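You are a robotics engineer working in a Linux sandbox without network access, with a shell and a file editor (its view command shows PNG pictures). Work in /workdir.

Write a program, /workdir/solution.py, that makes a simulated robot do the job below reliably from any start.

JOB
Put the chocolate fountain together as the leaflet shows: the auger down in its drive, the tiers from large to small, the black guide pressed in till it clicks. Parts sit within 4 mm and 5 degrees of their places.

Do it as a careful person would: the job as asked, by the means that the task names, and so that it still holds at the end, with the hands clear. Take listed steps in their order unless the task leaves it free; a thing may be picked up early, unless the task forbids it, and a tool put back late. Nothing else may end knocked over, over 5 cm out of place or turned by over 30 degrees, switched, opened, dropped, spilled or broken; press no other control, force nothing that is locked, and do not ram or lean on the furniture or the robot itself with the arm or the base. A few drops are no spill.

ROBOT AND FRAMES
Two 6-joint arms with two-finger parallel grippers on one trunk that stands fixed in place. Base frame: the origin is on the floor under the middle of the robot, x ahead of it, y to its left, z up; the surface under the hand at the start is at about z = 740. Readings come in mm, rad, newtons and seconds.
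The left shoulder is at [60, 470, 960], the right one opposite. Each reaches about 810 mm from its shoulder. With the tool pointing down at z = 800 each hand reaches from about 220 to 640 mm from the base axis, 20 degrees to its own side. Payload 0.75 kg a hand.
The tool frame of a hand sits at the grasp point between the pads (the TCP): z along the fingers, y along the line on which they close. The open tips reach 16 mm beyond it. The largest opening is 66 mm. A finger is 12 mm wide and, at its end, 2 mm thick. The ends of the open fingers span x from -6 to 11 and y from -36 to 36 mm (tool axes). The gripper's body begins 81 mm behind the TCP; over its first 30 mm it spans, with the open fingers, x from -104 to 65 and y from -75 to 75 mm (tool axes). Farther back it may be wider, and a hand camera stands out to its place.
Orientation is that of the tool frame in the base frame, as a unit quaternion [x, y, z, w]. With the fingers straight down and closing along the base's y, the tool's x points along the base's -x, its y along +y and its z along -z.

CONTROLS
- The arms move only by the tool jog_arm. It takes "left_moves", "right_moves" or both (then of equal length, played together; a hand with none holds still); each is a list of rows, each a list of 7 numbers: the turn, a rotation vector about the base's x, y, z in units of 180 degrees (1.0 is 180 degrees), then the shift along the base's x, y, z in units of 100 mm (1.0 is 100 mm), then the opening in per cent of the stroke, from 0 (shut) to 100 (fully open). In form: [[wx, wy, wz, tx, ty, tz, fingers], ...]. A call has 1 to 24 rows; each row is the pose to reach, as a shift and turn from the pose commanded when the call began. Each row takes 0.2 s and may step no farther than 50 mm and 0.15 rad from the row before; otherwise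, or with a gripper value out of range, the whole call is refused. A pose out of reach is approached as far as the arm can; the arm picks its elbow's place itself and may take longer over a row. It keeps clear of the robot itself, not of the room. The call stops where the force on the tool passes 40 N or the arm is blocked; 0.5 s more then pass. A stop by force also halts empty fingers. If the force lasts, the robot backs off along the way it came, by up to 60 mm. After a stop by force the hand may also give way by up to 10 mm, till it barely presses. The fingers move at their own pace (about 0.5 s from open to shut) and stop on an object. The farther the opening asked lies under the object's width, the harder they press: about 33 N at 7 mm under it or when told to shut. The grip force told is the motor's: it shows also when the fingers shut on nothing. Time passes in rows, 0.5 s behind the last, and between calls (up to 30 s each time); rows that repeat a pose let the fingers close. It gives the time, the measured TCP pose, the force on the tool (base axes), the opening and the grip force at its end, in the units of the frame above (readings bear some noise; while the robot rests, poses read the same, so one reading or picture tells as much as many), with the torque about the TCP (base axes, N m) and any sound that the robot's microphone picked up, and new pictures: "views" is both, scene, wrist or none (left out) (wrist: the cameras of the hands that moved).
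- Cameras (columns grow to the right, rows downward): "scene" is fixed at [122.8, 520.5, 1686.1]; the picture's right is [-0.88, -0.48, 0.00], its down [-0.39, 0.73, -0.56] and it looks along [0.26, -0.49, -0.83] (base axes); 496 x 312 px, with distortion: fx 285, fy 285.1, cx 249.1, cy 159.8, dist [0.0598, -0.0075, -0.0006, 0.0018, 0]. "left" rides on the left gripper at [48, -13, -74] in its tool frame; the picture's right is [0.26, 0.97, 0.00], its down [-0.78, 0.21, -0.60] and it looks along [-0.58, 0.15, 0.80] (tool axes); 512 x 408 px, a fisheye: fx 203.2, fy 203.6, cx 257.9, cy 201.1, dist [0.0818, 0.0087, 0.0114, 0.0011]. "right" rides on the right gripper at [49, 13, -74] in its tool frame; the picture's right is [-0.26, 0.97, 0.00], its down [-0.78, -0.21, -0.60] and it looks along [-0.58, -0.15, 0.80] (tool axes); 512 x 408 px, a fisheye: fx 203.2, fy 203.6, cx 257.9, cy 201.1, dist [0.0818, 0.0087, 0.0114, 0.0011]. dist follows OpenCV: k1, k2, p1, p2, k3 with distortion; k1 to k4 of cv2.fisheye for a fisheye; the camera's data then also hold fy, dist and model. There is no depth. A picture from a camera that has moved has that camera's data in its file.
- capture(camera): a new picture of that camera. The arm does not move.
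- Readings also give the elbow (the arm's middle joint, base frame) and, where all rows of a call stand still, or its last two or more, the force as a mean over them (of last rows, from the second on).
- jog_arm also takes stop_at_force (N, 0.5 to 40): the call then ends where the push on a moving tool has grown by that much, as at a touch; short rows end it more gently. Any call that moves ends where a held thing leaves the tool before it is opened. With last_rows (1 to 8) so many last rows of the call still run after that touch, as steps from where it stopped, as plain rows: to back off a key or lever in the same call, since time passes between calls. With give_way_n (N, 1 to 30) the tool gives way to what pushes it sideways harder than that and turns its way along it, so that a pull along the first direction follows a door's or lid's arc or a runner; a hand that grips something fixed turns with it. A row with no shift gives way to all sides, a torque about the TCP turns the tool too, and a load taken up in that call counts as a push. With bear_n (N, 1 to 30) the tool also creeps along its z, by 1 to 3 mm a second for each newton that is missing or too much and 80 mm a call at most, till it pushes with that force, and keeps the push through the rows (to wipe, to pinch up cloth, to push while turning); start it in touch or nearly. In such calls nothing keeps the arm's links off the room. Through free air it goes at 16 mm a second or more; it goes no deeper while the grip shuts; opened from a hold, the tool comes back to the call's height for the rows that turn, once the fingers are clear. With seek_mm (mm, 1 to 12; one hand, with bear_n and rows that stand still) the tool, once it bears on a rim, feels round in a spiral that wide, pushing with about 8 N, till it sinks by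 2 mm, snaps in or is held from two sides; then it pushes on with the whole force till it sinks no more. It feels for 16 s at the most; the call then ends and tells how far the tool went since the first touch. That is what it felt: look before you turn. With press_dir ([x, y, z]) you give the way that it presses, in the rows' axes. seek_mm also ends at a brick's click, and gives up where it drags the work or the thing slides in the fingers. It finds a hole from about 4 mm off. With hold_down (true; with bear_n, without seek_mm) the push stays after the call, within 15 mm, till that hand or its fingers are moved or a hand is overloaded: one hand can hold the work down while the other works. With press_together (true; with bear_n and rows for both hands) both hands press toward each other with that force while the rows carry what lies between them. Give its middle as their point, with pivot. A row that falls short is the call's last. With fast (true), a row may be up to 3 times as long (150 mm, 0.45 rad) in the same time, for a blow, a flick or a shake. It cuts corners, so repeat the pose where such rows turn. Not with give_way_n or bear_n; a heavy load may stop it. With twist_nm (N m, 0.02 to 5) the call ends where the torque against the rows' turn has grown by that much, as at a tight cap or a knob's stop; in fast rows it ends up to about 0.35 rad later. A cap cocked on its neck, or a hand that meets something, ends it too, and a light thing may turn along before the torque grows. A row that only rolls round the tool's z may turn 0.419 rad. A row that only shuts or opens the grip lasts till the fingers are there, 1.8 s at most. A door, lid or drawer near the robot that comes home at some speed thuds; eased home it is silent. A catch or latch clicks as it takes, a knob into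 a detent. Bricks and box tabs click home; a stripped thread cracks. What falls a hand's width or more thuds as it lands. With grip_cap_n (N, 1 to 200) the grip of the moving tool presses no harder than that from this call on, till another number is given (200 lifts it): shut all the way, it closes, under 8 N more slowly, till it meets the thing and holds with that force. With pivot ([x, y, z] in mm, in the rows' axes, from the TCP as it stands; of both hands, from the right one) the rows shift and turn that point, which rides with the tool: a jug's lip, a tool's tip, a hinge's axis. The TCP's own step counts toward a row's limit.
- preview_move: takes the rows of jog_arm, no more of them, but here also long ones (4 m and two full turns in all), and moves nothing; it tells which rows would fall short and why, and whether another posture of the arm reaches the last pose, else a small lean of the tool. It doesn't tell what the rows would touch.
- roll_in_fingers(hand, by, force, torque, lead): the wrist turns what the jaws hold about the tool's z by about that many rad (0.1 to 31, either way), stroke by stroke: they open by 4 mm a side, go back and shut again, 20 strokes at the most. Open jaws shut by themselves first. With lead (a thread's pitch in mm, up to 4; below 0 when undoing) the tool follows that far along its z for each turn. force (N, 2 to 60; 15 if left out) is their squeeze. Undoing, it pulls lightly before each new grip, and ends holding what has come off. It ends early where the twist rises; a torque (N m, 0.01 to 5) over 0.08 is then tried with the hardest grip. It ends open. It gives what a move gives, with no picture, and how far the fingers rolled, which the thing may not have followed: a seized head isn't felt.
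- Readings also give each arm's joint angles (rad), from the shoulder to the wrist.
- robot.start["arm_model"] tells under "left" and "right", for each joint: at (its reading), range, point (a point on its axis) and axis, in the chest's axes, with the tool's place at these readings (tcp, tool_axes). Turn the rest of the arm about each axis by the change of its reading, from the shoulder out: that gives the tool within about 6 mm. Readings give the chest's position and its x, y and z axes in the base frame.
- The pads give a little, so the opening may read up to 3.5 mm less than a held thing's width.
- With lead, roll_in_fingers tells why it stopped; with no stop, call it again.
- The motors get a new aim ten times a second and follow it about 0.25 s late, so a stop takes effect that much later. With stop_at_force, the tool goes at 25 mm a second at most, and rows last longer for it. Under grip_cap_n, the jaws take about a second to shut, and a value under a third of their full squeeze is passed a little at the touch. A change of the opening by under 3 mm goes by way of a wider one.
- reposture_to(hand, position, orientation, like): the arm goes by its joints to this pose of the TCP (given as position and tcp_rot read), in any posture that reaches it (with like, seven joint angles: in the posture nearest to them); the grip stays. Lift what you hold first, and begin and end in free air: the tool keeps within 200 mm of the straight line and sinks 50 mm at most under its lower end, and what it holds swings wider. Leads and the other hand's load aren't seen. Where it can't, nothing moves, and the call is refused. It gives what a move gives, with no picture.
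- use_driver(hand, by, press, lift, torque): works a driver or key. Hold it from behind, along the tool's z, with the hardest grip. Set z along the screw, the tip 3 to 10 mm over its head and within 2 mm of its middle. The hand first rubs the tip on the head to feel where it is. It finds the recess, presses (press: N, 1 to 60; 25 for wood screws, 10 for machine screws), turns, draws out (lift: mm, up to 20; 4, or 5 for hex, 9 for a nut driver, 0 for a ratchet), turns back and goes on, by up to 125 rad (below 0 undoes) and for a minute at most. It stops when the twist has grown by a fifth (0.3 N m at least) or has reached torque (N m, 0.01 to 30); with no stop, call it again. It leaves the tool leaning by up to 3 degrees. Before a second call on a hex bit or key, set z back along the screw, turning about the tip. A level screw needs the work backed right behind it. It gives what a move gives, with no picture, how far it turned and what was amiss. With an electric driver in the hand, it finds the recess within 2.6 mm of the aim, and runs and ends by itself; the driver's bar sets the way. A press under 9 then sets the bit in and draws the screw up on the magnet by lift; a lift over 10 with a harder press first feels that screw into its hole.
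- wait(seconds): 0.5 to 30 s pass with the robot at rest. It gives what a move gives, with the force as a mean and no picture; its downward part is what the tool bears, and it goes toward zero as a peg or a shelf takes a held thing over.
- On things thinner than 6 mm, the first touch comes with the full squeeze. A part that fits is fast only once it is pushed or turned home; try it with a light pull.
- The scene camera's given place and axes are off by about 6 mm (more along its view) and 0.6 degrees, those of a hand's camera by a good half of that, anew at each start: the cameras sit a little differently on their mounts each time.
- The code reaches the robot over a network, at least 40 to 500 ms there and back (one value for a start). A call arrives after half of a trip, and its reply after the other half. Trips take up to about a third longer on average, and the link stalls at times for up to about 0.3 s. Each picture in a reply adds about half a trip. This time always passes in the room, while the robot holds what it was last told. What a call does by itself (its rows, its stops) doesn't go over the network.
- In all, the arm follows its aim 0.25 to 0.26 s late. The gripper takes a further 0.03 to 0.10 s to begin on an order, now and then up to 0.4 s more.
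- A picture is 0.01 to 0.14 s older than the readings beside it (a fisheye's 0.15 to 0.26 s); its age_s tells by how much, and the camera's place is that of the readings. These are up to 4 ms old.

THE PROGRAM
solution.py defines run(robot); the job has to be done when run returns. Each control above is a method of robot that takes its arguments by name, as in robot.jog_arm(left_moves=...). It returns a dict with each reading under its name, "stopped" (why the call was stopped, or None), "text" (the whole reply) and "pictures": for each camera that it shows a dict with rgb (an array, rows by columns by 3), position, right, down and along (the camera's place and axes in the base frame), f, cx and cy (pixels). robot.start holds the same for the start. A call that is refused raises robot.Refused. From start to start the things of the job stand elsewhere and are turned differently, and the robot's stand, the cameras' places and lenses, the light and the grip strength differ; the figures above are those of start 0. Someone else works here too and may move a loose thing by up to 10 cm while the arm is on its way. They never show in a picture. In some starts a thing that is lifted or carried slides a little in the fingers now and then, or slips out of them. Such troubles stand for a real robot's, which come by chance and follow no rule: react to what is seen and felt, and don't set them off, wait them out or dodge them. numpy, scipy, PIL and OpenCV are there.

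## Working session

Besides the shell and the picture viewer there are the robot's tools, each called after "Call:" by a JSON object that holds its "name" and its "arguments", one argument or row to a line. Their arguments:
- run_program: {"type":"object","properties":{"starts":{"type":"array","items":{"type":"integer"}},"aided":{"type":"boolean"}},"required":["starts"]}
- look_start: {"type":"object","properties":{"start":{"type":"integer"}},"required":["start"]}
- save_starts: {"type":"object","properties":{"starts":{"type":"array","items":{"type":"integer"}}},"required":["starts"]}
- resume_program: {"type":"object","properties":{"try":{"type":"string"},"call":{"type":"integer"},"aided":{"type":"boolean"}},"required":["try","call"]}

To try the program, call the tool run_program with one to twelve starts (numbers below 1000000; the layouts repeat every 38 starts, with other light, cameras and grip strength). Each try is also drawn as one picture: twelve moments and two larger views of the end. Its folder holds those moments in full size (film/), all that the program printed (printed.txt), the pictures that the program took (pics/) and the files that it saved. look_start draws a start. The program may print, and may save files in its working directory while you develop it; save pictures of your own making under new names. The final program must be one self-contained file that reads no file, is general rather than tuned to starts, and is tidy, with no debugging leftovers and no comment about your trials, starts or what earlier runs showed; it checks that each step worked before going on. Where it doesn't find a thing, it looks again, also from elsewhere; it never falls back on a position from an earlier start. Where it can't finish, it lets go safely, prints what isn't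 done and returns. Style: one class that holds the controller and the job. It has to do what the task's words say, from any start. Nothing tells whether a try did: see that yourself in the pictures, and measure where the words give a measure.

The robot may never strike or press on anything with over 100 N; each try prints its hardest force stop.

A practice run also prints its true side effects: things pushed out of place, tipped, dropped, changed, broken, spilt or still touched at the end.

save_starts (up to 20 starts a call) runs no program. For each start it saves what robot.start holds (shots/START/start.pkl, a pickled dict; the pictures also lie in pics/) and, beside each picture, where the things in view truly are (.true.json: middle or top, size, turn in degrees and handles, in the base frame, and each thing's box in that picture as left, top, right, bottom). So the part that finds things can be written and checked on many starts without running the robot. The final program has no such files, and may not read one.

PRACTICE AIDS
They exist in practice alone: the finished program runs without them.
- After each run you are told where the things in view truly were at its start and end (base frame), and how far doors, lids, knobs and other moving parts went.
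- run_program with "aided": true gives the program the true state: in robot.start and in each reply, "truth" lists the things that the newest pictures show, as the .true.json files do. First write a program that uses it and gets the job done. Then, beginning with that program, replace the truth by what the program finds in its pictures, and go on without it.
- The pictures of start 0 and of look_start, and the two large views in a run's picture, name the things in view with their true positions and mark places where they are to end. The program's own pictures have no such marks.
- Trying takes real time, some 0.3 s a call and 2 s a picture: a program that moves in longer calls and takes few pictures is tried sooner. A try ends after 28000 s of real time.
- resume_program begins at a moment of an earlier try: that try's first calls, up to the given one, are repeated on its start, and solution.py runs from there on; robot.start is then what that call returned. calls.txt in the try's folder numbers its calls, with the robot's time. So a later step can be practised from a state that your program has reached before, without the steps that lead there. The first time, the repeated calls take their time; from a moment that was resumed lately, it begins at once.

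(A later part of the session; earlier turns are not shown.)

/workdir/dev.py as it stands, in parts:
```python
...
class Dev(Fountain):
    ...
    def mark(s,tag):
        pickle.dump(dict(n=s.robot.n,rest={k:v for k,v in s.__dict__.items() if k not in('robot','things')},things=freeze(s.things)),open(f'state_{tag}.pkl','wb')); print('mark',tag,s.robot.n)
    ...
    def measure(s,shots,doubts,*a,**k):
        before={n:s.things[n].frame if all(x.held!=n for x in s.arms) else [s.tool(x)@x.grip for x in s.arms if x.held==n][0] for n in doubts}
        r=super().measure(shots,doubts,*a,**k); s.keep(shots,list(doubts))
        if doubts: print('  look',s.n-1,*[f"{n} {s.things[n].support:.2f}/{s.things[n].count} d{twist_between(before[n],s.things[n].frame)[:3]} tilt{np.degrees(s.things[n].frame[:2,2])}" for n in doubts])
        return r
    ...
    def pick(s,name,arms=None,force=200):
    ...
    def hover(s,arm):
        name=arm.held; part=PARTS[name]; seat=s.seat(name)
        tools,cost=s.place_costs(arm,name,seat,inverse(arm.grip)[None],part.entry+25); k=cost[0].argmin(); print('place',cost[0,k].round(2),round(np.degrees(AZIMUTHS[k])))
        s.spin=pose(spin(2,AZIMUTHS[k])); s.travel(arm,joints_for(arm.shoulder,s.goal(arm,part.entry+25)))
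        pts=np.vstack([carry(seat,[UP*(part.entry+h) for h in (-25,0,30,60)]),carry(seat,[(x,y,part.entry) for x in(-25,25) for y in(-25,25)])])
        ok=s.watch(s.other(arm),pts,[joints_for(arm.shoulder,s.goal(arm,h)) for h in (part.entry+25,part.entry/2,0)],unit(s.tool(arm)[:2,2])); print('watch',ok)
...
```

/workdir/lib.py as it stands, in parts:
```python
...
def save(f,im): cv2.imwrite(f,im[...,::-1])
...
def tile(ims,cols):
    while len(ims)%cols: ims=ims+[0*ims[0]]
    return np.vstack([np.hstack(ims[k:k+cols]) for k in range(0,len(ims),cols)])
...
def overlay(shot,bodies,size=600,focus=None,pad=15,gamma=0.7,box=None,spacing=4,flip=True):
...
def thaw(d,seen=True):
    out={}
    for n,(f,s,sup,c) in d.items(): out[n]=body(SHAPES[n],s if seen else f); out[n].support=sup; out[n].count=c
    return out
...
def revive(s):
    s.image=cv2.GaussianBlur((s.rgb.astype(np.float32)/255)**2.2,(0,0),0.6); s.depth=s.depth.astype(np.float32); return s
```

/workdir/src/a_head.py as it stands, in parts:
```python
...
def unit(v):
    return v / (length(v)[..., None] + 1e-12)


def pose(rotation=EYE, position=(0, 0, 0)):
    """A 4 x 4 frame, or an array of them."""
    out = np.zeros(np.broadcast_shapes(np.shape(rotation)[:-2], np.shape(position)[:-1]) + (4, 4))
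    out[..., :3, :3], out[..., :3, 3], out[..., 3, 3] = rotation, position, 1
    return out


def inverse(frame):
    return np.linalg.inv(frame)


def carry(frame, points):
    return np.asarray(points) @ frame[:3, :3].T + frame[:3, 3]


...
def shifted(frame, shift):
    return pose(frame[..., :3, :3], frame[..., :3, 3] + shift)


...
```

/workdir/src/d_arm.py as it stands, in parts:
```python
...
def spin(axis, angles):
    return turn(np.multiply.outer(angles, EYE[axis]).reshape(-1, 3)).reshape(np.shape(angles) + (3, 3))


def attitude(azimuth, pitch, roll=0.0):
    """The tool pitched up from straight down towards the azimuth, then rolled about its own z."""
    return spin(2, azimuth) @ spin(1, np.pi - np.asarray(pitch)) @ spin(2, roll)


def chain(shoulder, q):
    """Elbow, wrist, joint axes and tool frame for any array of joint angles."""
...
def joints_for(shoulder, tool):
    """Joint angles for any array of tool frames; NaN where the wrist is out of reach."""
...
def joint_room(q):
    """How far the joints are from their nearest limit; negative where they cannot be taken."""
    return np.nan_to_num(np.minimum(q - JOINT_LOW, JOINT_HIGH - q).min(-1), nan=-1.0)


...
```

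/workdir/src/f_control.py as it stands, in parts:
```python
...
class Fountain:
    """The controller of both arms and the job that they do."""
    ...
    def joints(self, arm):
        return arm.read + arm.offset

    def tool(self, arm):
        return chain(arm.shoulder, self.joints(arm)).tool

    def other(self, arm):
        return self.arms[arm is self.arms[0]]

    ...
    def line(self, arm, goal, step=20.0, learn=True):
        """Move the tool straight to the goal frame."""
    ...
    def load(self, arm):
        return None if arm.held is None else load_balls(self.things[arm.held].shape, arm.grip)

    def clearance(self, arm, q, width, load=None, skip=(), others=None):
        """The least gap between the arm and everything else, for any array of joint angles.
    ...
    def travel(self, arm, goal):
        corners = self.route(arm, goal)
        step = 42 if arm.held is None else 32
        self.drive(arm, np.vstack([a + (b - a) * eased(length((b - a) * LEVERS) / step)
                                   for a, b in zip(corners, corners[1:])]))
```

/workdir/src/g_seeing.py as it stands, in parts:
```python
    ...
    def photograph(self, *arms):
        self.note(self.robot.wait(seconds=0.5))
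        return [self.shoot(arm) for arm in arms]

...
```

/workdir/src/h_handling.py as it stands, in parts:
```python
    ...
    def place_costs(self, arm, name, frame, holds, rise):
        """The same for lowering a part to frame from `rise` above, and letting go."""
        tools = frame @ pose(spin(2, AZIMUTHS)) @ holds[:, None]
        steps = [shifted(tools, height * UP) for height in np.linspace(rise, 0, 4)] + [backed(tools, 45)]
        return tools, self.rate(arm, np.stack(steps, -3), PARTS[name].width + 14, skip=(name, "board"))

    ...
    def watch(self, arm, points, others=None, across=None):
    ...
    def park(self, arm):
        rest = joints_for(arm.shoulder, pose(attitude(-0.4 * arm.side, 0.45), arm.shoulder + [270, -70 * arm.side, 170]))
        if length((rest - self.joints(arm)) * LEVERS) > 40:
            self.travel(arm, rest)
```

```bash
cd /workdir && cat lib.py dev.py solution.py sheet.py; ls runs
```

```text
# dev: load all src parts into one namespace
import glob as _g, pickle, json
_src=''.join(open(_f).read() for _f in sorted(_g.glob('/workdir/src/[a-z]_*.py')))
import linecache as _lc; _lc.cache['<src>']=(len(_src),None,_src.splitlines(True),'<src>')
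exec(compile(_src,'<src>','exec'))
np.set_printoptions(linewidth=200,suppress=True,precision=1)
NAMES={'fountain base':'base','fountain basin':'basin','fountain column':'column','fountain auger':'auger','large tier':'large','middle tier':'middle','small tier':'small','fountain crown':'crown','auger guide':'guide','walnut serving board':'board','auger holder':'holder','fountain leaflet':'leaflet'}
def load(f): return pickle.load(open(f,'rb'))
def save(f,im): cv2.imwrite(f,im[...,::-1])
def truth(st):
    T={}
    for c in ['scene','left','right']:
        for t in json.load(open(f'/workdir/shots/{st%38}/pics/000_{c}.true.json'))['things']: T[NAMES[t['name']]]=t
    return T
def tile(ims,cols):
    while len(ims)%cols: ims=ims+[0*ims[0]]
    return np.vstack([np.hstack(ims[k:k+cols]) for k in range(0,len(ims),cols)])
def dark_mask(shot):
    g=cv2.GaussianBlur(shot.rgb.max(2),(0,0),1.5)<62
    g=cv2.morphologyEx(g.astype(np.uint8),cv2.MORPH_OPEN,np.ones((7,7),np.uint8))
    n,lab=cv2.connectedComponents(g); keep=set(lab[330:].ravel()); keep.discard(0)
    shot.depth*=cv2.dilate(np.isin(lab,list(keep)).astype(np.uint8),np.ones((7,7),np.uint8))==0
def overlay(shot,bodies,size=600,focus=None,pad=15,gamma=0.7,box=None,spacing=4,flip=True):
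    cols=[(0,255,0),(255,0,255),(0,255,255),(255,255,0),(255,80,0),(0,100,255)]
    U=[project(shot,visible_edges(shot,b.frame,b,bodies,spacing)[0]) if getattr(b,'only',None) in (None,shot) else np.zeros((0,2)) for b in bodies]
    if box is not None: c,half=np.array(box[:2]),box[2]
    elif focus is None or not sum(len(U[i]) for i in focus): c,half=np.array(shot.rgb.shape[1::-1])/2,shot.rgb.shape[1]/2
    else: uv=np.vstack([U[i] for i in focus]); c=(uv.min(0)+uv.max(0))/2; half=(uv.max(0)-uv.min(0)).max()/2+pad
    s=size/(2*half)*(-1 if flip and shot.fisheye else 1); A=np.array([[s,0,size/2-s*c[0]],[0,s,size/2-s*c[1]]])
    im=cv2.warpAffine((255*(shot.rgb/255.)**gamma).astype(np.uint8),A,(size,size),flags=cv2.INTER_CUBIC)
    for k,uv in enumerate(U):
        for p in uv@A[:,:2].T+A[:,2]: cv2.circle(im,(int(p[0]*16),int(p[1]*16)),17,cols[k%6],-1,cv2.LINE_AA,4)
    return im

def true_frame(name,t):
    if name=='board': return pose(spin(2,np.radians(t['yaw']+90)),t['centre'][:2]+[754])
    F=pose(spin(2,np.radians(t['yaw'])),t['centre'][:2]+[t['foot_top_z'][0]])
    return F@pose(EYE,(0,5,0)) if name=='base' else F
import os,re,copy,time
def start_number(): return int(re.search(r'start(\d+)',os.getcwd()).group(1))
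def freeze(things): return {n:(t.frame.copy(),getattr(t,'seen',t.frame).copy(),t.support,t.count) for n,t in things.items()}
def thaw(d,seen=True):
    out={}
    for n,(f,s,sup,c) in d.items(): out[n]=body(SHAPES[n],s if seen else f); out[n].support=sup; out[n].count=c
    return out
def bare(shot):
    s=copy.copy(shot); s.arm=SimpleNamespace(**{k:v for k,v in vars(shot.arm).items()}); s.image=None; s.depth=np.minimum(shot.depth,6e4).astype(np.uint16); return s
def revive(s):
    s.image=cv2.GaussianBlur((s.rgb.astype(np.float32)/255)**2.2,(0,0),0.6); s.depth=s.depth.astype(np.float32); return s
from lib import *
class Counted:
    def __init__(s,robot): s.r=robot; s.n=0; s.start=robot.start; s.Refused=robot.Refused; s.last=robot.start
    def __getattr__(s,k):
        def call(**kw):
            s.n+=1; o=getattr(s.r,k)(**kw); s.last=o
            if 'truth' in o and o['truth']: s.truth={NAMES[t['name']]:t for t in (o['truth']['things'] if isinstance(o['truth'],dict) else o['truth'])}
            extra={a:b for a,b in o.items() if a not in('text','pictures','truth','stopped','t','taken') and not a.startswith(('left_','right_','chest')) and 'joints allow' not in a}
            if extra or o.get('stopped'): print('  [%d %s]'%(s.n,k),o.get('stopped'),str(extra)[:300])
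            return o
        return call
class Dev(Fountain):
    n=0
    def __init__(s,robot,state=None):
        if state is None: super().__init__(Counted(robot))
        else:
            d=load(state); s.robot=Counted(robot); s.robot.n=d['n']; s.__dict__.update(d['rest']); s.things=thaw(d['things'],False); s.note(s.robot.r.wait(seconds=.5)); s.robot.n+=1
    def mark(s,tag):
        pickle.dump(dict(n=s.robot.n,rest={k:v for k,v in s.__dict__.items() if k not in('robot','things')},things=freeze(s.things)),open(f'state_{tag}.pkl','wb')); print('mark',tag,s.robot.n)
    def keep(s,shots,tag=''):
        pickle.dump(dict(tag=tag,shots=[bare(x) for x in shots],things=freeze(s.things),arms=s.arms),open('look%03d.pkl'%s.n,'wb')); s.n+=1
    def measure(s,shots,doubts,*a,**k):
        before={n:s.things[n].frame if all(x.held!=n for x in s.arms) else [s.tool(x)@x.grip for x in s.arms if x.held==n][0] for n in doubts}
        r=super().measure(shots,doubts,*a,**k); s.keep(shots,list(doubts))
        if doubts: print('  look',s.n-1,*[f"{n} {s.things[n].support:.2f}/{s.things[n].count} d{twist_between(before[n],s.things[n].frame)[:3]} tilt{np.degrees(s.things[n].frame[:2,2])}" for n in doubts])
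        return r
    def aided_survey(s):
        T=truth(start_number())
        s.things={n:body(SHAPES[n],true_frame(n,t)) for n,t in T.items() if n in SHAPES}
        for arm in s.arms: s.calibrate_mount(arm)
        for arm in s.arms:
            y=s.things['board'].frame[1,3]; mine=[]
            for p,az,pitch in [((340,y+arm.side*150,1090),0,25),((400,y+arm.side*260,1060),-arm.side*35,35),((300,arm.side*380,1130),-arm.side*10,15)]:
                s.travel(arm,joints_for(arm.shoulder,pose(attitude(np.radians(az),np.radians(pitch)),p)))
                mine+=s.photograph(arm)
                if len(mine)==1: s.measure(mine,{},45,5)
                else: s.measure(mine[-1:],{},20,2)
            s.measure(mine,{},8,4)
            print(arm.name,arm.offset*1e3,{n:round(t.support,2) for n,t in s.things.items()})
    def pick(s,name,arms=None,force=200):
        part,thing=PARTS[name],s.things[name]; best=[]
        for arm in arms or s.arms:
            tools,pick=s.pick_costs(arm,name,thing.frame); _,place=s.place_costs(arm,name,s.seat(name),part.holds,part.entry+25)
            cost=pick+(place.min(1)[:,None] if arms is None else np.minimum(place.min(1)[:,None],20)); k=np.unravel_index(cost.argmin(),cost.shape); best.append((cost[k],arm.side,k,tools[k]))
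        cost,side,k,tool=min(best,key=lambda b:b[0]); arm=s.arms[side<0]; print('pick',name,arm.name,round(cost,2),k[0],round(np.degrees(AZIMUTHS[k[1]])))
        if not np.isfinite(cost): raise Trouble('no grasp')
        hold=inverse(thing.frame)@tool; s.park(s.other(arm)); arm.opening=part.opening
        s.travel(arm,joints_for(arm.shoulder,backed(tool,65)))
        s.measure(s.photograph(arm),{name:(4,.3,.002)},14)
        s.line(arm,backed(thing.frame@hold,28)); s.settle(arm,backed(thing.frame@hold,28),within=2)
        s.measure(s.photograph(arm),{name:(2,.3,.002)},6)
        s.line(arm,thing.frame@hold,8); s.settle(arm,thing.frame@hold,part.pinch,1.5)
        print('  at grasp',twist_between(thing.frame@hold,s.tool(arm))[:3])
        arm.grip=inverse(s.tool(arm))@thing.frame; arm.held=name; a=s.tool(arm)
        s.set_fingers(arm,0,grip_cap_n=force); s.set_fingers(arm,0); print('  width',arm.width,s.robot.last[arm.name+'_finger_force'],'moved',twist_between(a,s.tool(arm))[:3])
        s.line(arm,shifted(s.tool(arm),50*UP),10,False); print('  lifted',arm.width,arm.force,twist_between(a,s.tool(arm))[:3])
        s.measure(s.photograph(arm),{name:(2,2,.08)},20)
        return arm
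    def hover(s,arm):
        name=arm.held; part=PARTS[name]; seat=s.seat(name)
        tools,cost=s.place_costs(arm,name,seat,inverse(arm.grip)[None],part.entry+25); k=cost[0].argmin(); print('place',cost[0,k].round(2),round(np.degrees(AZIMUTHS[k])))
        s.spin=pose(spin(2,AZIMUTHS[k])); s.travel(arm,joints_for(arm.shoulder,s.goal(arm,part.entry+25)))
        pts=np.vstack([carry(seat,[UP*(part.entry+h) for h in (-25,0,30,60)]),carry(seat,[(x,y,part.entry) for x in(-25,25) for y in(-25,25)])])
        ok=s.watch(s.other(arm),pts,[joints_for(arm.shoulder,s.goal(arm,h)) for h in (part.entry+25,part.entry/2,0)],unit(s.tool(arm)[:2,2])); print('watch',ok)
    def goal(s,arm,h): return s.seat(arm.held)@pose(EYE,UP*h)@s.spin@inverse(arm.grip)
    def miss(s,arm): return local(s.seat(arm.held),carry(s.tool(arm)@arm.grip,PARTS[arm.held].mouth))-PARTS[arm.held].mouth
    def both(s,arm,search=6,a=1,t=.02):
        name=arm.held; on=PARTS[name].on
        return s.measure(s.photograph(*s.arms),{name:(a,a,t),on:(1,.3,0 if on=='base' else .01)},search)
    def point(s,arm): return carry(arm.grip,PARTS[arm.held].mouth)
    def lower(s,arm,h,step=4):
        s.line(arm,s.goal(arm,h),step,False); print('  lower',h,s.miss(arm),'F',arm.force,'w',arm.width)
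    def align(s,arm,h):
        s.line(arm,s.goal(arm,h),8); s.settle(arm,s.goal(arm,h),s.point(arm),1.2); s.both(arm); s.settle(arm,s.goal(arm,h),s.point(arm),.7); print('  aligned',s.miss(arm),'F',arm.force)
    def release(s,arm):
        name=arm.held; thing=s.things[name]; thing.frame=s.seat(name)@s.spin
        s.set_fingers(arm,min(PARTS[name].width+14,66)); arm.held=None
        s.line(arm,backed(s.tool(arm),45),10,False)
        s.measure(s.photograph(*s.arms),{name:(1,3,.02)},14); print('  seated',local(s.seat(name),thing.frame[:3,3]),{k:s.robot.truth.get(name,{}).get(k) for k in('centre','tilt','foot_top_z','yaw')})
import sys; sys.path.insert(0,'/workdir')
from dev import *
def run(robot):
    f=Dev(robot,'/workdir/runs/014_start0/state_hover.pkl'); arm=f.arms[0]
    f.align(arm,30)
    for h in (22,16,8,0,-3): f.lower(arm,h)
    f.release(arm); f.mark('basin')
    arm=f.pick('column'); f.mark('picked'); f.hover(arm); f.both(arm,14,2,.04); f.mark('hover')
    f.align(arm,28)
    for h in (20,14,8,0,-3): f.lower(arm,h)
    f.release(arm); f.mark('column')
from lib import *
import sys,glob
run=sorted(glob.glob(f'/workdir/runs/{sys.argv[1]}*'))[-1]; ims=[]; size=int(sys.argv[3]) if len(sys.argv)>3 else 400
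for k in eval(sys.argv[2]):
    d=load(f'{run}/look{k:03d}.pkl'); B=thaw(d['things']); names=list(B)
    for s in d['shots']:
        im=overlay(revive(s),list(B.values()),size,focus=[names.index(n) for n in d['tag'][:1]] or None,pad=30,spacing=6); cv2.putText(im,f"{k} {s.arm.name}",(4,16),0,.55,(255,0,0),2); ims.append(im)
save('/workdir/v/a.png',tile(ims,min(len(ims),1600//size)))
002_start1
004_start8
005_start8
006_start4
007_start4
008_start4
009_start12
009_start20
009_start4
010_start20
011_start4
012_start4
013_start0
014_start0
015_start0
```

View /workdir/start0/pics/000_scene.png

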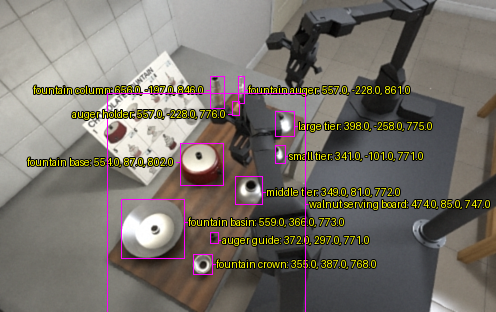

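```bash
cd /workdir; ls runs/015_start0 runs/015_start0/pics | head -80; tail -5 runs/015_start0/calls.txt; cat runs/015_start0/printed.txt; cat shots/0/pics/000_scene.true.json | head -c 3000
```

```text
runs/015_start0:
calls.txt
film
film.png
look012.pkl
look013.pkl
look014.pkl
look015.pkl
look016.pkl
look017.pkl
look018.pkl
look019.pkl
pics
printed.txt
solution.py
state_basin.pkl
state_column.pkl
state_hover.pkl
state_picked.pkl

runs/015_start0/pics:
054_right.json
054_right.png
064_left.json
064_left.png
065_right.json
065_right.png
077_left.json
077_left.png
078_right.json
078_right.png
086_right.json
086_right.png
089_right.json
089_right.png
097_right.json
097_right.png
105_left.json
105_left.png
106_right.json
106_right.png
115_left.json
115_left.png
116_right.json
116_right.png
132_left.json
132_left.png
133_right.json
133_right.png
101 192.8 s jog_arm
102 195.7 s jog_arm
103 197.0 s wait
104 197.2 s capture
105 197.9 s capture
  look 12 basin 0.61/707 d[-0.3 -0.6 -0.2] tilt[-0.1 -0.1] base 0.56/264 d[-0.  -0.4  0. ] tilt[0. 0.]
  aligned [ 0.5 -0.4 30.2] F [ 2.8 -1.6 -2.5]
  lower 22 [ 0.1 -0.6 21. ] F [ 3.3 -0.2 -1. ] w 2.9
  lower 16 [-0.6 -1.2 11.4] F [-0.3  0.2 -2.1] w 2.9
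  lower 8 [-0.8 -1.7  5. ] F [ 4.  -1.7 -1.6] w 2.9
  lower 0 [-0.1 -0.5  0.6] F [-2.4  1.4 -1. ] w 2.9
  lower -3 [0.3 0.  0.6] F [-5.3  4.   3.4] w 2.9
  look 13 basin 0.58/665 d[-0.5 -0.6 -0.6] tilt[-0.5  0.8]
  seated [ 0.6 -0.5 -0.6] {'centre': [560.0, 87.0, 848.0], 'tilt': 0, 'foot_top_z': [829.0, 867.0], 'yaw': 146.0}
mark basin 60
pick column right 2.85 3 -112
  look 14 column 0.79/268 d[ 0.5 -2.3 -0.3] tilt[-0.1  0. ]
  look 15 column 0.80/318 d[-0.7  1.1 -0.1] tilt[-0.1  0. ]
  at grasp [-0.4  0.8 -0.9]
  width 36.5 33.4 moved [0.1 0.  0.3]
  lifted 36.5 [ 7.4  1.6 -3.1] [ 0.  -1.2 42.3]
  look 16 column 0.85/376 d[-0.3  2.4 -1.4] tilt[-0.2  0.5]
mark picked 74
place 1.09 38
watch True
  look 17 column 0.81/610 d[ 1.2 -1.3 -4.2] tilt[0.2 1.9] basin 0.58/258 d[-0.5  1.4 -0. ] tilt[-0.7 -0.1]
mark hover 81
  look 18 column 0.79/611 d[0.6 0.6 0.8] tilt[-0.6 -0.1] basin 0.57/252 d[-0.5  0.4 -0. ] tilt[-0.7 -0.4]
  aligned [-0.4 -1.9 29.8] F [ 3.8  4.3 -3.1]
  lower 20 [-0.4  0.9 17.6] F [ 0.4  0.7 -2.3] w 36.2
  lower 14 [-0.6 -0.2 12.4] F [ 2.7  2.4 -0.3] w 36.2
  lower 8 [-0.8  1.2  4.1] F [-0.1  0.  -1.4] w 36.2
  lower 0 [-0.7  0.5 -0.8] F [-2.8 -1.1 -0.9] w 36.2
  lower -3 [-0.2 -0.4 -1.1] F [-3.5 -3.7  0.8] w 36.2
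  look 19 column 0.82/513 d[ 0.3 -0.2 -0.1] tilt[-0.   0.1]
  seated [-0.3 -0.  -0.1] {'centre': [560.0, 86.0, 924.0], 'tilt': 0, 'foot_top_z': [832.0, 1017.0], 'yaw': -179.0}
mark column 105
{"time_s": 0.0, "things": [{"name": "fountain base", "centre": [554.0, 87.0, 802.0], "size": [158.0, 168.0, 97.0], "yaw": -89.0, "tilt": 0, "foot_top_z": [754.0, 851.0], "box": [180, 143, 223, 185]}, {"name": "fountain basin", "centre": [559.0, 366.0, 773.0], "size": [194.0, 194.0, 38.0], "yaw": 155.0, "tilt": 0, "foot_top_z": [754.0, 792.0], "box": [121, 199, 184, 258]}, {"name": "fountain column", "centre": [656.0, -197.0, 846.0], "size": [50.0, 50.0, 185.0], "yaw": -173.0, "tilt": 0, "foot_top_z": [754.0, 939.0], "box": [210, 76, 224, 108]}, {"name": "fountain auger", "centre": [557.0, -228.0, 861.0], "size": [22.0, 22.0, 207.0], "yaw": -89.0, "tilt": 0, "foot_top_z": [758.0, 965.0], "box": [238, 76, 244, 103]}, {"name": "large tier", "centre": [398.0, -258.0, 775.0], "size": [142.0, 142.0, 41.0], "yaw": 96.0, "tilt": 0, "foot_top_z": [754.0, 795.0], "box": [275, 111, 294, 136]}, {"name": "middle tier", "centre": [349.0, 81.0, 772.0], "size": [114.0, 114.0, 37.0], "yaw": -112.0, "tilt": 0, "foot_top_z": [754.0, 791.0], "box": [235, 176, 262, 204]}, {"name": "small tier", "centre": [341.0, -101.0, 771.0], "size": [86.0, 86.0, 34.0], "yaw": 159.0, "tilt": 0, "foot_top_z": [754.0, 788.0], "box": [275, 145, 285, 163]}, {"name": "fountain crown", "centre": [355.0, 387.0, 768.0], "size": [54.0, 54.0, 28.0], "yaw": 10.0, "tilt": 0, "foot_top_z": [754.0, 782.0], "box": [193, 254, 212, 274]}, {"name": "auger guide", "centre": [372.0, 297.0, 771.0], "size": [27.0, 31.0, 34.0], "yaw": -134.0, "tilt": 0, "foot_top_z": [754.0, 788.0], "box": [210, 232, 218, 243]}, {"name": "walnut serving board",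 "centre": [474.0, 85.0, 747.0], "size": [840.0, 360.0, 14.0], "yaw": -89.0, "tilt": 0, "foot_top_z": [740.0, 754.0], "box": [107, 93, 305, 315]}, {"name": "auger holder", "centre": [557.0, -228.0, 776.0], "size": [60.0, 60.0, 45.0], "yaw": -89.0, "tilt": 0, "foot_top_z": [754.0, 799.0], "box": [232, 101, 239, 115]}]}
```

```bash
cd /workdir && cat > solution.py <<'EOF'
import sys; sys.path.insert(0,'/workdir')
from dev import *
def run(robot):
    f=Dev(robot,'/workdir/runs/015_start0/state_column.pkl')
    f.park(f.arms[1])
    arm=f.pick('auger'); f.mark('picked')
    f.line(arm,shifted(f.tool(arm),25*UP),10,False)
    goal=pose(attitude(0.6,np.radians(88)),(430,0,1090))
    goal=pose(spin(2,0.5-np.arctan2(*f.tool(arm)[1::-1,2]))@f.tool(arm)[:3,:3],(450,-60,1120))
    f.travel(arm,joints_for(arm.shoulder,goal))
    F=f.tool(arm)@arm.grip
    for k in range(3):
        pts=carry(F,[UP*h for h in (-10,0,20,30)])
        ok=f.watch(f.other(arm),pts,None,None if k==0 else unit(f.tool(f.other(arm))[:2,2])); print(ok)
        f.measure(f.photograph(f.other(arm)),{'auger':(2,2,.03)},14)
    f.mark('shown')
EOF
```

```text
(no output)
```

Call:
{"name": "resume_program", "arguments": {
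  "try": "015_start0",
  "call": 105,
  "aided": true
}}

```text
start 0: the program crashed; ended at 244 s after 21 calls; force stops 0; side effects: fount auger is still touched; picture: runs/016_start0/film.png
truly, at the start (base frame, mm): fountain base middle [554.0, 87.0, 802.0], turned -89.0 degrees; fountain basin middle [559.0, 366.0, 773.0], turned 155.0 degrees; fountain column middle [656.0, -197.0, 846.0], turned -173.0 degrees; fountain auger middle [557.0, -228.0, 861.0], turned -89.0 degrees; large tier middle [398.0, -258.0, 775.0], turned 96.0 degrees; middle tier middle [349.0, 81.0, 772.0], turned -112.0 degrees; small tier middle [341.0, -101.0, 771.0], turned 159.0 degrees; fountain crown middle [355.0, 387.0, 768.0], turned 10.0 degrees; auger guide middle [372.0, 297.0, 771.0], turned -134.0 degrees; walnut serving board middle [474.0, 85.0, 747.0], turned -89.0 degrees; auger holder middle [557.0, -228.0, 776.0], turned -89.0 degrees
truly, at the end (base frame, mm): fountain base middle [554.0, 87.0, 802.0], turned -89.0 degrees; fountain basin middle [559.0, 88.0, 848.0], turned 146.0 degrees; fountain column middle [538.0, -4.0, 890.0], turned 171.0 degrees; fountain auger middle [557.0, -228.0, 939.0], turned -88.0 degrees; large tier middle [398.0, -258.0, 775.0], turned 96.0 degrees; middle tier middle [349.0, 81.0, 772.0], turned -112.0 degrees; small tier middle [341.0, -101.0, 771.0], turned 159.0 degrees; fountain crown middle [355.0, 387.0, 768.0], turned 10.0 degrees; auger holder middle [557.0, -228.0, 776.0], turned -89.0 degrees; fountain leaflet middle [800.0, 33.0, 873.0], turned -90.0 degrees; walnut serving board middle [474.0, 85.0, 747.0], turned -89.0 degrees
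pick auger right 5.95 3 165
  look 20 auger 0.62/203 d[-3.2  1.3  0.1] tilt[ 0. -0.]
  look 21 auger 0.61/249 d[ 0.8  1.1 -0.1] tilt[0.1 0. ]
  at grasp [ 0.3  0.1 -0.9]
  width 6.4 32.7 moved [0.4 0.1 0.7]
  lifted 6.4 [ 0.5  0.4 -2. ] [ 0.5  0.2 52.2]
  look 22 auger 0.64/221 d[-1.2 -4.2  1.4] tilt[0.3 1.6]
mark picked 125
Traceback (most recent call last):
  File "solution.py", line 10, in run
    f.travel(arm,joints_for(arm.shoulder,goal))
    ~~~~~~~~^^^^^^^^^^^^^^^^^^^^^^^^^^^^^^^^^^^
lib.Trouble: no free way for the right arm
```

View /workdir/runs/016_start0/film.png

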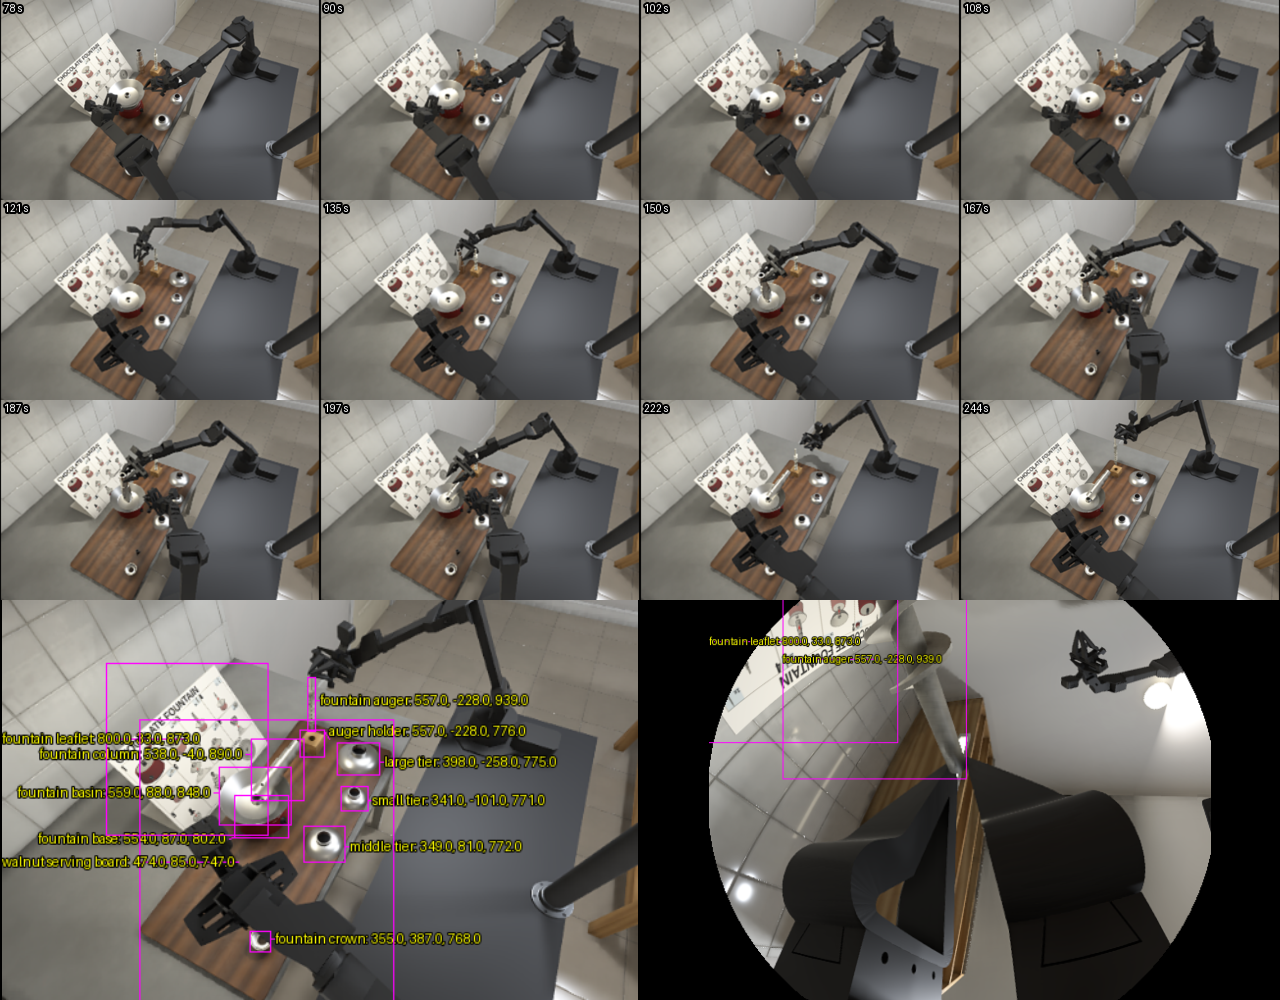

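```bash
cd /workdir && ls runs/016_start0 runs/016_start0/film runs/016_start0/pics; tail -24 runs/016_start0/calls.txt
```

```text
runs/016_start0:
calls.txt
film
film.png
look020.pkl
look021.pkl
look022.pkl
pics
printed.txt
solution.py
state_picked.pkl

runs/016_start0/film:
00_78s.png
01_90s.png
02_102s.png
03_108s.png
04_121s.png
05_135s.png
06_150s.png
07_167s.png
08_187s.png
09_197s.png
10_222s.png
11_244s.png

runs/016_start0/pics:
136_right.json
136_right.png
147_right.json
147_right.png
152_right.json
152_right.png
159_right.json
159_right.png
103 197.1 s wait
104 197.3 s capture
105 198.0 s capture
106 199.4 s wait
107 203.2 s jog_arm
108 206.8 s jog_arm
109 210.4 s jog_arm
110 213.8 s jog_arm
111 217.4 s jog_arm
112 221.0 s jog_arm
113 222.3 s wait
114 222.6 s capture
115 225.4 s jog_arm
116 227.0 s jog_arm
117 228.6 s jog_arm
118 230.0 s wait
119 230.2 s capture
120 233.2 s jog_arm
121 234.8 s jog_arm
122 236.2 s jog_arm
123 239.0 s jog_arm
124 240.3 s wait
125 240.6 s capture
126 243.4 s jog_arm
```

```bash
cd /workdir
cat > solution.py <<'EOF'
import sys; sys.path.insert(0,'/workdir')
from dev import *
def run(robot):
    f=Dev(robot,'/workdir/runs/016_start0/state_picked.pkl')
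    arm=f.arms[1]; o=f.arms[0]
    f.line(arm,shifted(f.tool(arm),25*UP),10,False)
    f.hover(arm)
    f.measure(f.photograph(o),{'auger':(2,2,.03)},14)
    F=f.tool(arm)@arm.grip; p=F[:3,3]
    del f.things['column']
    for az,pitch,d in [(-50,80,95),(-10,100,95),(-90,70,90)]:
        R=attitude(np.radians(az),np.radians(pitch)); ray=unit(np.array([-0.35,0,1]))
        tool=pose(R,p+8*UP-R@(ray*d+o.mount[:3,3]))
        q=joints_for(o.shoulder,tool); print(joint_room(q),f.clearance(o,q,66))
        try: f.travel(o,q)
        except Trouble as e: print(e); continue
        f.measure(f.photograph(o),{'auger':(2,2,.03)},14)
EOF
```

```text
(no output)
```

Call:
{"name": "resume_program", "arguments": {
  "try": "016_start0",
  "call": 125,
  "aided": true
}}

```text
start 0: the program crashed; ended at 245 s after 2 calls; force stops 0; side effects: fount auger is still touched; picture: runs/017_start0/film.png
truly, at the start (base frame, mm): fountain base middle [554.0, 87.0, 802.0], turned -89.0 degrees; fountain basin middle [559.0, 366.0, 773.0], turned 155.0 degrees; fountain column middle [656.0, -197.0, 846.0], turned -173.0 degrees; fountain auger middle [557.0, -228.0, 861.0], turned -89.0 degrees; large tier middle [398.0, -258.0, 775.0], turned 96.0 degrees; middle tier middle [349.0, 81.0, 772.0], turned -112.0 degrees; small tier middle [341.0, -101.0, 771.0], turned 159.0 degrees; fountain crown middle [355.0, 387.0, 768.0], turned 10.0 degrees; auger guide middle [372.0, 297.0, 771.0], turned -134.0 degrees; walnut serving board middle [474.0, 85.0, 747.0], turned -89.0 degrees; auger holder middle [557.0, -228.0, 776.0], turned -89.0 degrees
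truly, at the end (base frame, mm): fountain base middle [554.0, 87.0, 802.0], turned -89.0 degrees; fountain basin middle [559.0, 88.0, 848.0], turned 146.0 degrees; fountain column middle [538.0, -4.0, 890.0], turned 171.0 degrees; fountain auger middle [557.0, -228.0, 941.0], turned -88.0 degrees; large tier middle [398.0, -258.0, 775.0], turned 96.0 degrees; middle tier middle [349.0, 81.0, 772.0], turned -112.0 degrees; small tier middle [341.0, -101.0, 771.0], turned 159.0 degrees; fountain crown middle [355.0, 387.0, 768.0], turned 10.0 degrees; auger holder middle [557.0, -228.0, 776.0], turned -89.0 degrees; fountain leaflet middle [800.0, 33.0, 873.0], turned -90.0 degrees; walnut serving board middle [474.0, 85.0, 747.0], turned -89.0 degrees
place inf -180
  r = _umath_linalg.det(a, signature=signature)
Traceback (most recent call last):
  File "solution.py", line 7, in run
    f.hover(arm)
    ~~~~~~~^^^^^
  File "/workdir/dev.py", line 62, in hover
    s.spin=pose(spin(2,AZIMUTHS[k])); s.travel(arm,joints_for(arm.shoulder,s.goal(arm,part.entry+25)))
                                      ~~~~~~~~^^^^^^^^^^^^^^^^^^^^^^^^^^^^^^^^^^^^^^^^^^^^^^^^^^^^^^^^
  File "scipy/spatial/transform/_rotation.pyx", line 1159, in scipy.spatial.transform._rotation.Rotation.from_matrix
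numpy.linalg.LinAlgError: SVD did not converge
```

```bash
cd /workdir && cat > solution.py <<'EOF'
import sys; sys.path.insert(0,'/workdir')
from dev import *
def run(robot):
    f=Dev(robot,'/workdir/runs/016_start0/state_picked.pkl')
    arm=f.arms[1]; o=f.arms[0]
    f.line(arm,shifted(f.tool(arm),25*UP),10,False)
    del f.things['column']
    F=pose(EYE,(440,0,1000))
    tools,cost=f.place_costs(arm,'auger',F,inverse(arm.grip)[None],20); k=cost[0].argmin(); print(cost[0,k])
    f.travel(arm,joints_for(arm.shoulder,tools[0,k]))
    F=f.tool(arm)@arm.grip; p=F[:3,3]
    for az,pitch,d in [(-50,70,130),(-50,80,90),(-10,100,90),(-90,70,90)]:
        R=attitude(np.radians(az),np.radians(pitch)); ray=unit(np.array([-0.1,0,1]))
        tool=pose(R,p+8*UP-R@(ray*d+o.mount[:3,3]))
        q=joints_for(o.shoulder,tool); print(joint_room(q),f.clearance(o,q,66))
        try: f.travel(o,q)
        except Trouble as e: print(e); continue
        f.measure(f.photograph(o),{'auger':(2,2,.03)},14)
EOF
```

```text
(no output)
```

Call:
{"name": "resume_program", "arguments": {
  "try": "016_start0",
  "call": 125,
  "aided": true
}}

```text
start 0: the program crashed; ended at 245 s after 2 calls; force stops 0; side effects: fount auger is still touched; picture: runs/018_start0/film.png
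truly, at the start (base frame, mm): fountain base middle [554.0, 87.0, 802.0], turned -89.0 degrees; fountain basin middle [559.0, 366.0, 773.0], turned 155.0 degrees; fountain column middle [656.0, -197.0, 846.0], turned -173.0 degrees; fountain auger middle [557.0, -228.0, 861.0], turned -89.0 degrees; large tier middle [398.0, -258.0, 775.0], turned 96.0 degrees; middle tier middle [349.0, 81.0, 772.0], turned -112.0 degrees; small tier middle [341.0, -101.0, 771.0], turned 159.0 degrees; fountain crown middle [355.0, 387.0, 768.0], turned 10.0 degrees; auger guide middle [372.0, 297.0, 771.0], turned -134.0 degrees; walnut serving board middle [474.0, 85.0, 747.0], turned -89.0 degrees; auger holder middle [557.0, -228.0, 776.0], turned -89.0 degrees
truly, at the end (base frame, mm): fountain base middle [554.0, 87.0, 802.0], turned -89.0 degrees; fountain basin middle [559.0, 88.0, 848.0], turned 146.0 degrees; fountain column middle [538.0, -4.0, 890.0], turned 171.0 degrees; fountain auger middle [557.0, -228.0, 940.0], turned -88.0 degrees; large tier middle [398.0, -258.0, 775.0], turned 96.0 degrees; middle tier middle [349.0, 81.0, 772.0], turned -112.0 degrees; small tier middle [341.0, -101.0, 771.0], turned 159.0 degrees; fountain crown middle [355.0, 387.0, 768.0], turned 10.0 degrees; auger guide middle [372.0, 297.0, 771.0], turned -134.0 degrees; auger holder middle [557.0, -228.0, 776.0], turned -89.0 degrees; fountain leaflet middle [800.0, 33.0, 873.0], turned -90.0 degrees; walnut serving board middle [474.0, 85.0, 747.0], turned -89.0 degrees
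0.7062650118681307
Traceback (most recent call last):
  File "solution.py", line 10, in run
    f.travel(arm,joints_for(arm.shoulder,tools[0,k]))
    ~~~~~~~~^^^^^^^^^^^^^^^^^^^^^^^^^^^^^^^^^^^^^^^^^
lib.Trouble: no free way for the right arm
```

```bash
cd /workdir && cat > t1.py <<'EOF'
from dev import *
d=load('/workdir/runs/016_start0/state_picked.pkl')
f=Fountain.__new__(Fountain); f.__dict__.update(d['rest']); f.things=thaw(d['things'],False)
arm=f.arms[1]; np.set_printoptions(precision=2)
print(f.joints(arm), f.tool(arm), arm.grip)
del f.things['column']
F=pose(EYE,(440,0,1000))
tools,cost=f.place_costs(arm,'auger',F,inverse(arm.grip)[None],20); k=cost[0].argmin(); q=joints_for(arm.shoulder,tools[0,k]); print(q, tools[0,k])
path=np.linspace(f.joints(arm),q,12)
print(f.clearance(arm,path,6,f.load(arm)))
print(chain(arm.shoulder,path).tool[:,2,:3])
EOF
python t1.py
```

```text
[ 0.11  0.65  1.66  2.    1.5  -2.38] [[   0.07   -0.97    0.23  553.5 ]
 [   0.24    0.24    0.94 -233.76]
 [  -0.97   -0.01    0.25 1010.31]
 [   0.      0.      0.      1.  ]] [[ -0.27   0.08  -0.96 192.75]
 [ -0.26  -0.97  -0.01   0.74]
 [ -0.93   0.25   0.28 -46.65]
 [  0.     0.     0.     1.  ]]
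[ 1.22  0.65  0.98 -1.87  1.38  1.69] [[   0.28    0.13    0.95  430.84]
 [  -0.04    0.99   -0.13    1.7 ]
 [  -0.96   -0.01    0.28 1198.1 ]
 [   0.      0.      0.      1.  ]]
[10.94 13.38 -2.   32.96 59.17 56.73 64.53 67.91 62.2  68.1  78.65 76.46]
[[-0.97 -0.01  0.25]
 [-0.97  0.24  0.  ]
 [-0.82  0.5  -0.28]
 [-0.52  0.65 -0.55]
 [-0.14  0.61 -0.78]
 [ 0.16  0.34 -0.93]
 [ 0.25 -0.07 -0.97]
 [ 0.09 -0.46 -0.89]
 [-0.27 -0.67 -0.69]
 [-0.67 -0.62 -0.41]
 [-0.93 -0.36 -0.07]
 [-0.96 -0.01  0.28]]
```

```bash
cd /workdir && python - <<'EOF'
s=open('solution.py').read()
s=s.replace("k=cost[0].argmin()","k=(cost[0]+np.nan_to_num(np.abs(joints_for(arm.shoulder,tools[0])-f.joints(arm)).sum(1))).argmin()")
open('solution.py','w').write(s)
EOF
```

```text
(no output)
```

Call:
{"name": "resume_program", "arguments": {
  "try": "016_start0",
  "call": 125,
  "aided": true
}}

```text
start 0: the program ran to its end; ended at 294 s after 19 calls; force stops 0; side effects: fount auger is still touched; picture: runs/019_start0/film.png
truly, at the start (base frame, mm): fountain base middle [554.0, 87.0, 802.0], turned -89.0 degrees; fountain basin middle [559.0, 366.0, 773.0], turned 155.0 degrees; fountain column middle [656.0, -197.0, 846.0], turned -173.0 degrees; fountain auger middle [557.0, -228.0, 861.0], turned -89.0 degrees; large tier middle [398.0, -258.0, 775.0], turned 96.0 degrees; middle tier middle [349.0, 81.0, 772.0], turned -112.0 degrees; small tier middle [341.0, -101.0, 771.0], turned 159.0 degrees; fountain crown middle [355.0, 387.0, 768.0], turned 10.0 degrees; auger guide middle [372.0, 297.0, 771.0], turned -134.0 degrees; walnut serving board middle [474.0, 85.0, 747.0], turned -89.0 degrees; auger holder middle [557.0, -228.0, 776.0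], turned -89.0 degrees
truly, at the end (base frame, mm): fountain base middle [554.0, 87.0, 802.0], turned -89.0 degrees; fountain basin middle [559.0, 88.0, 848.0], turned 146.0 degrees; fountain column middle [538.0, -4.0, 890.0], turned 171.0 degrees; fountain auger middle [437.0, -32.0, 1109.0], turned -67.0 degrees; large tier middle [398.0, -258.0, 775.0], turned 96.0 degrees; middle tier middle [349.0, 81.0, 772.0], turned -112.0 degrees; small tier middle [341.0, -101.0, 771.0], turned 159.0 degrees; fountain crown middle [355.0, 387.0, 768.0], turned 10.0 degrees; auger guide middle [372.0, 297.0, 771.0], turned -134.0 degrees; walnut serving board middle [474.0, 85.0, 747.0], turned -89.0 degrees; auger holder middle [557.0, -228.0, 776.0], turned -89.0 degrees; fountain leaflet middle [800.0, 33.0, 873.0], turned -90.0 degrees
0.7378902187686597
-0.24057227721677954 -99.0
  look 23 auger 0.65/131 d[ 0.6 -6.3 -4.1] tilt[-1.6  0.2]
-0.24143997102357417 -99.0
  look 24 auger 0.66/163 d[ -0.7 -10.2  -0.8] tilt[-1.   2.6]
0.5861067074341175 -7.104474677731833
  look 25 auger 0.28/88 d[-0.7  1.6 -3.3] tilt[-0.8  2.2]
0.6835692509216729 1.6060403333830262
  look 26 auger 0.49/185 d[-8.3  6.6  3. ] tilt[1.4 0.7]
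```

```bash
cd /workdir && cat > t1.py <<'EOF'
from lib import *
ims=[]
for k in (23,24,25,26):
    d=load(f'/workdir/runs/019_start0/look{k:03d}.pkl'); s=revive(d['shots'][0]); B=thaw(d['things'])
    ims.append(overlay(s,[B['auger']],600,spacing=12))
save('v/a.png',tile(ims,2))
EOF
python t1.py
```

```text
(no output)
```

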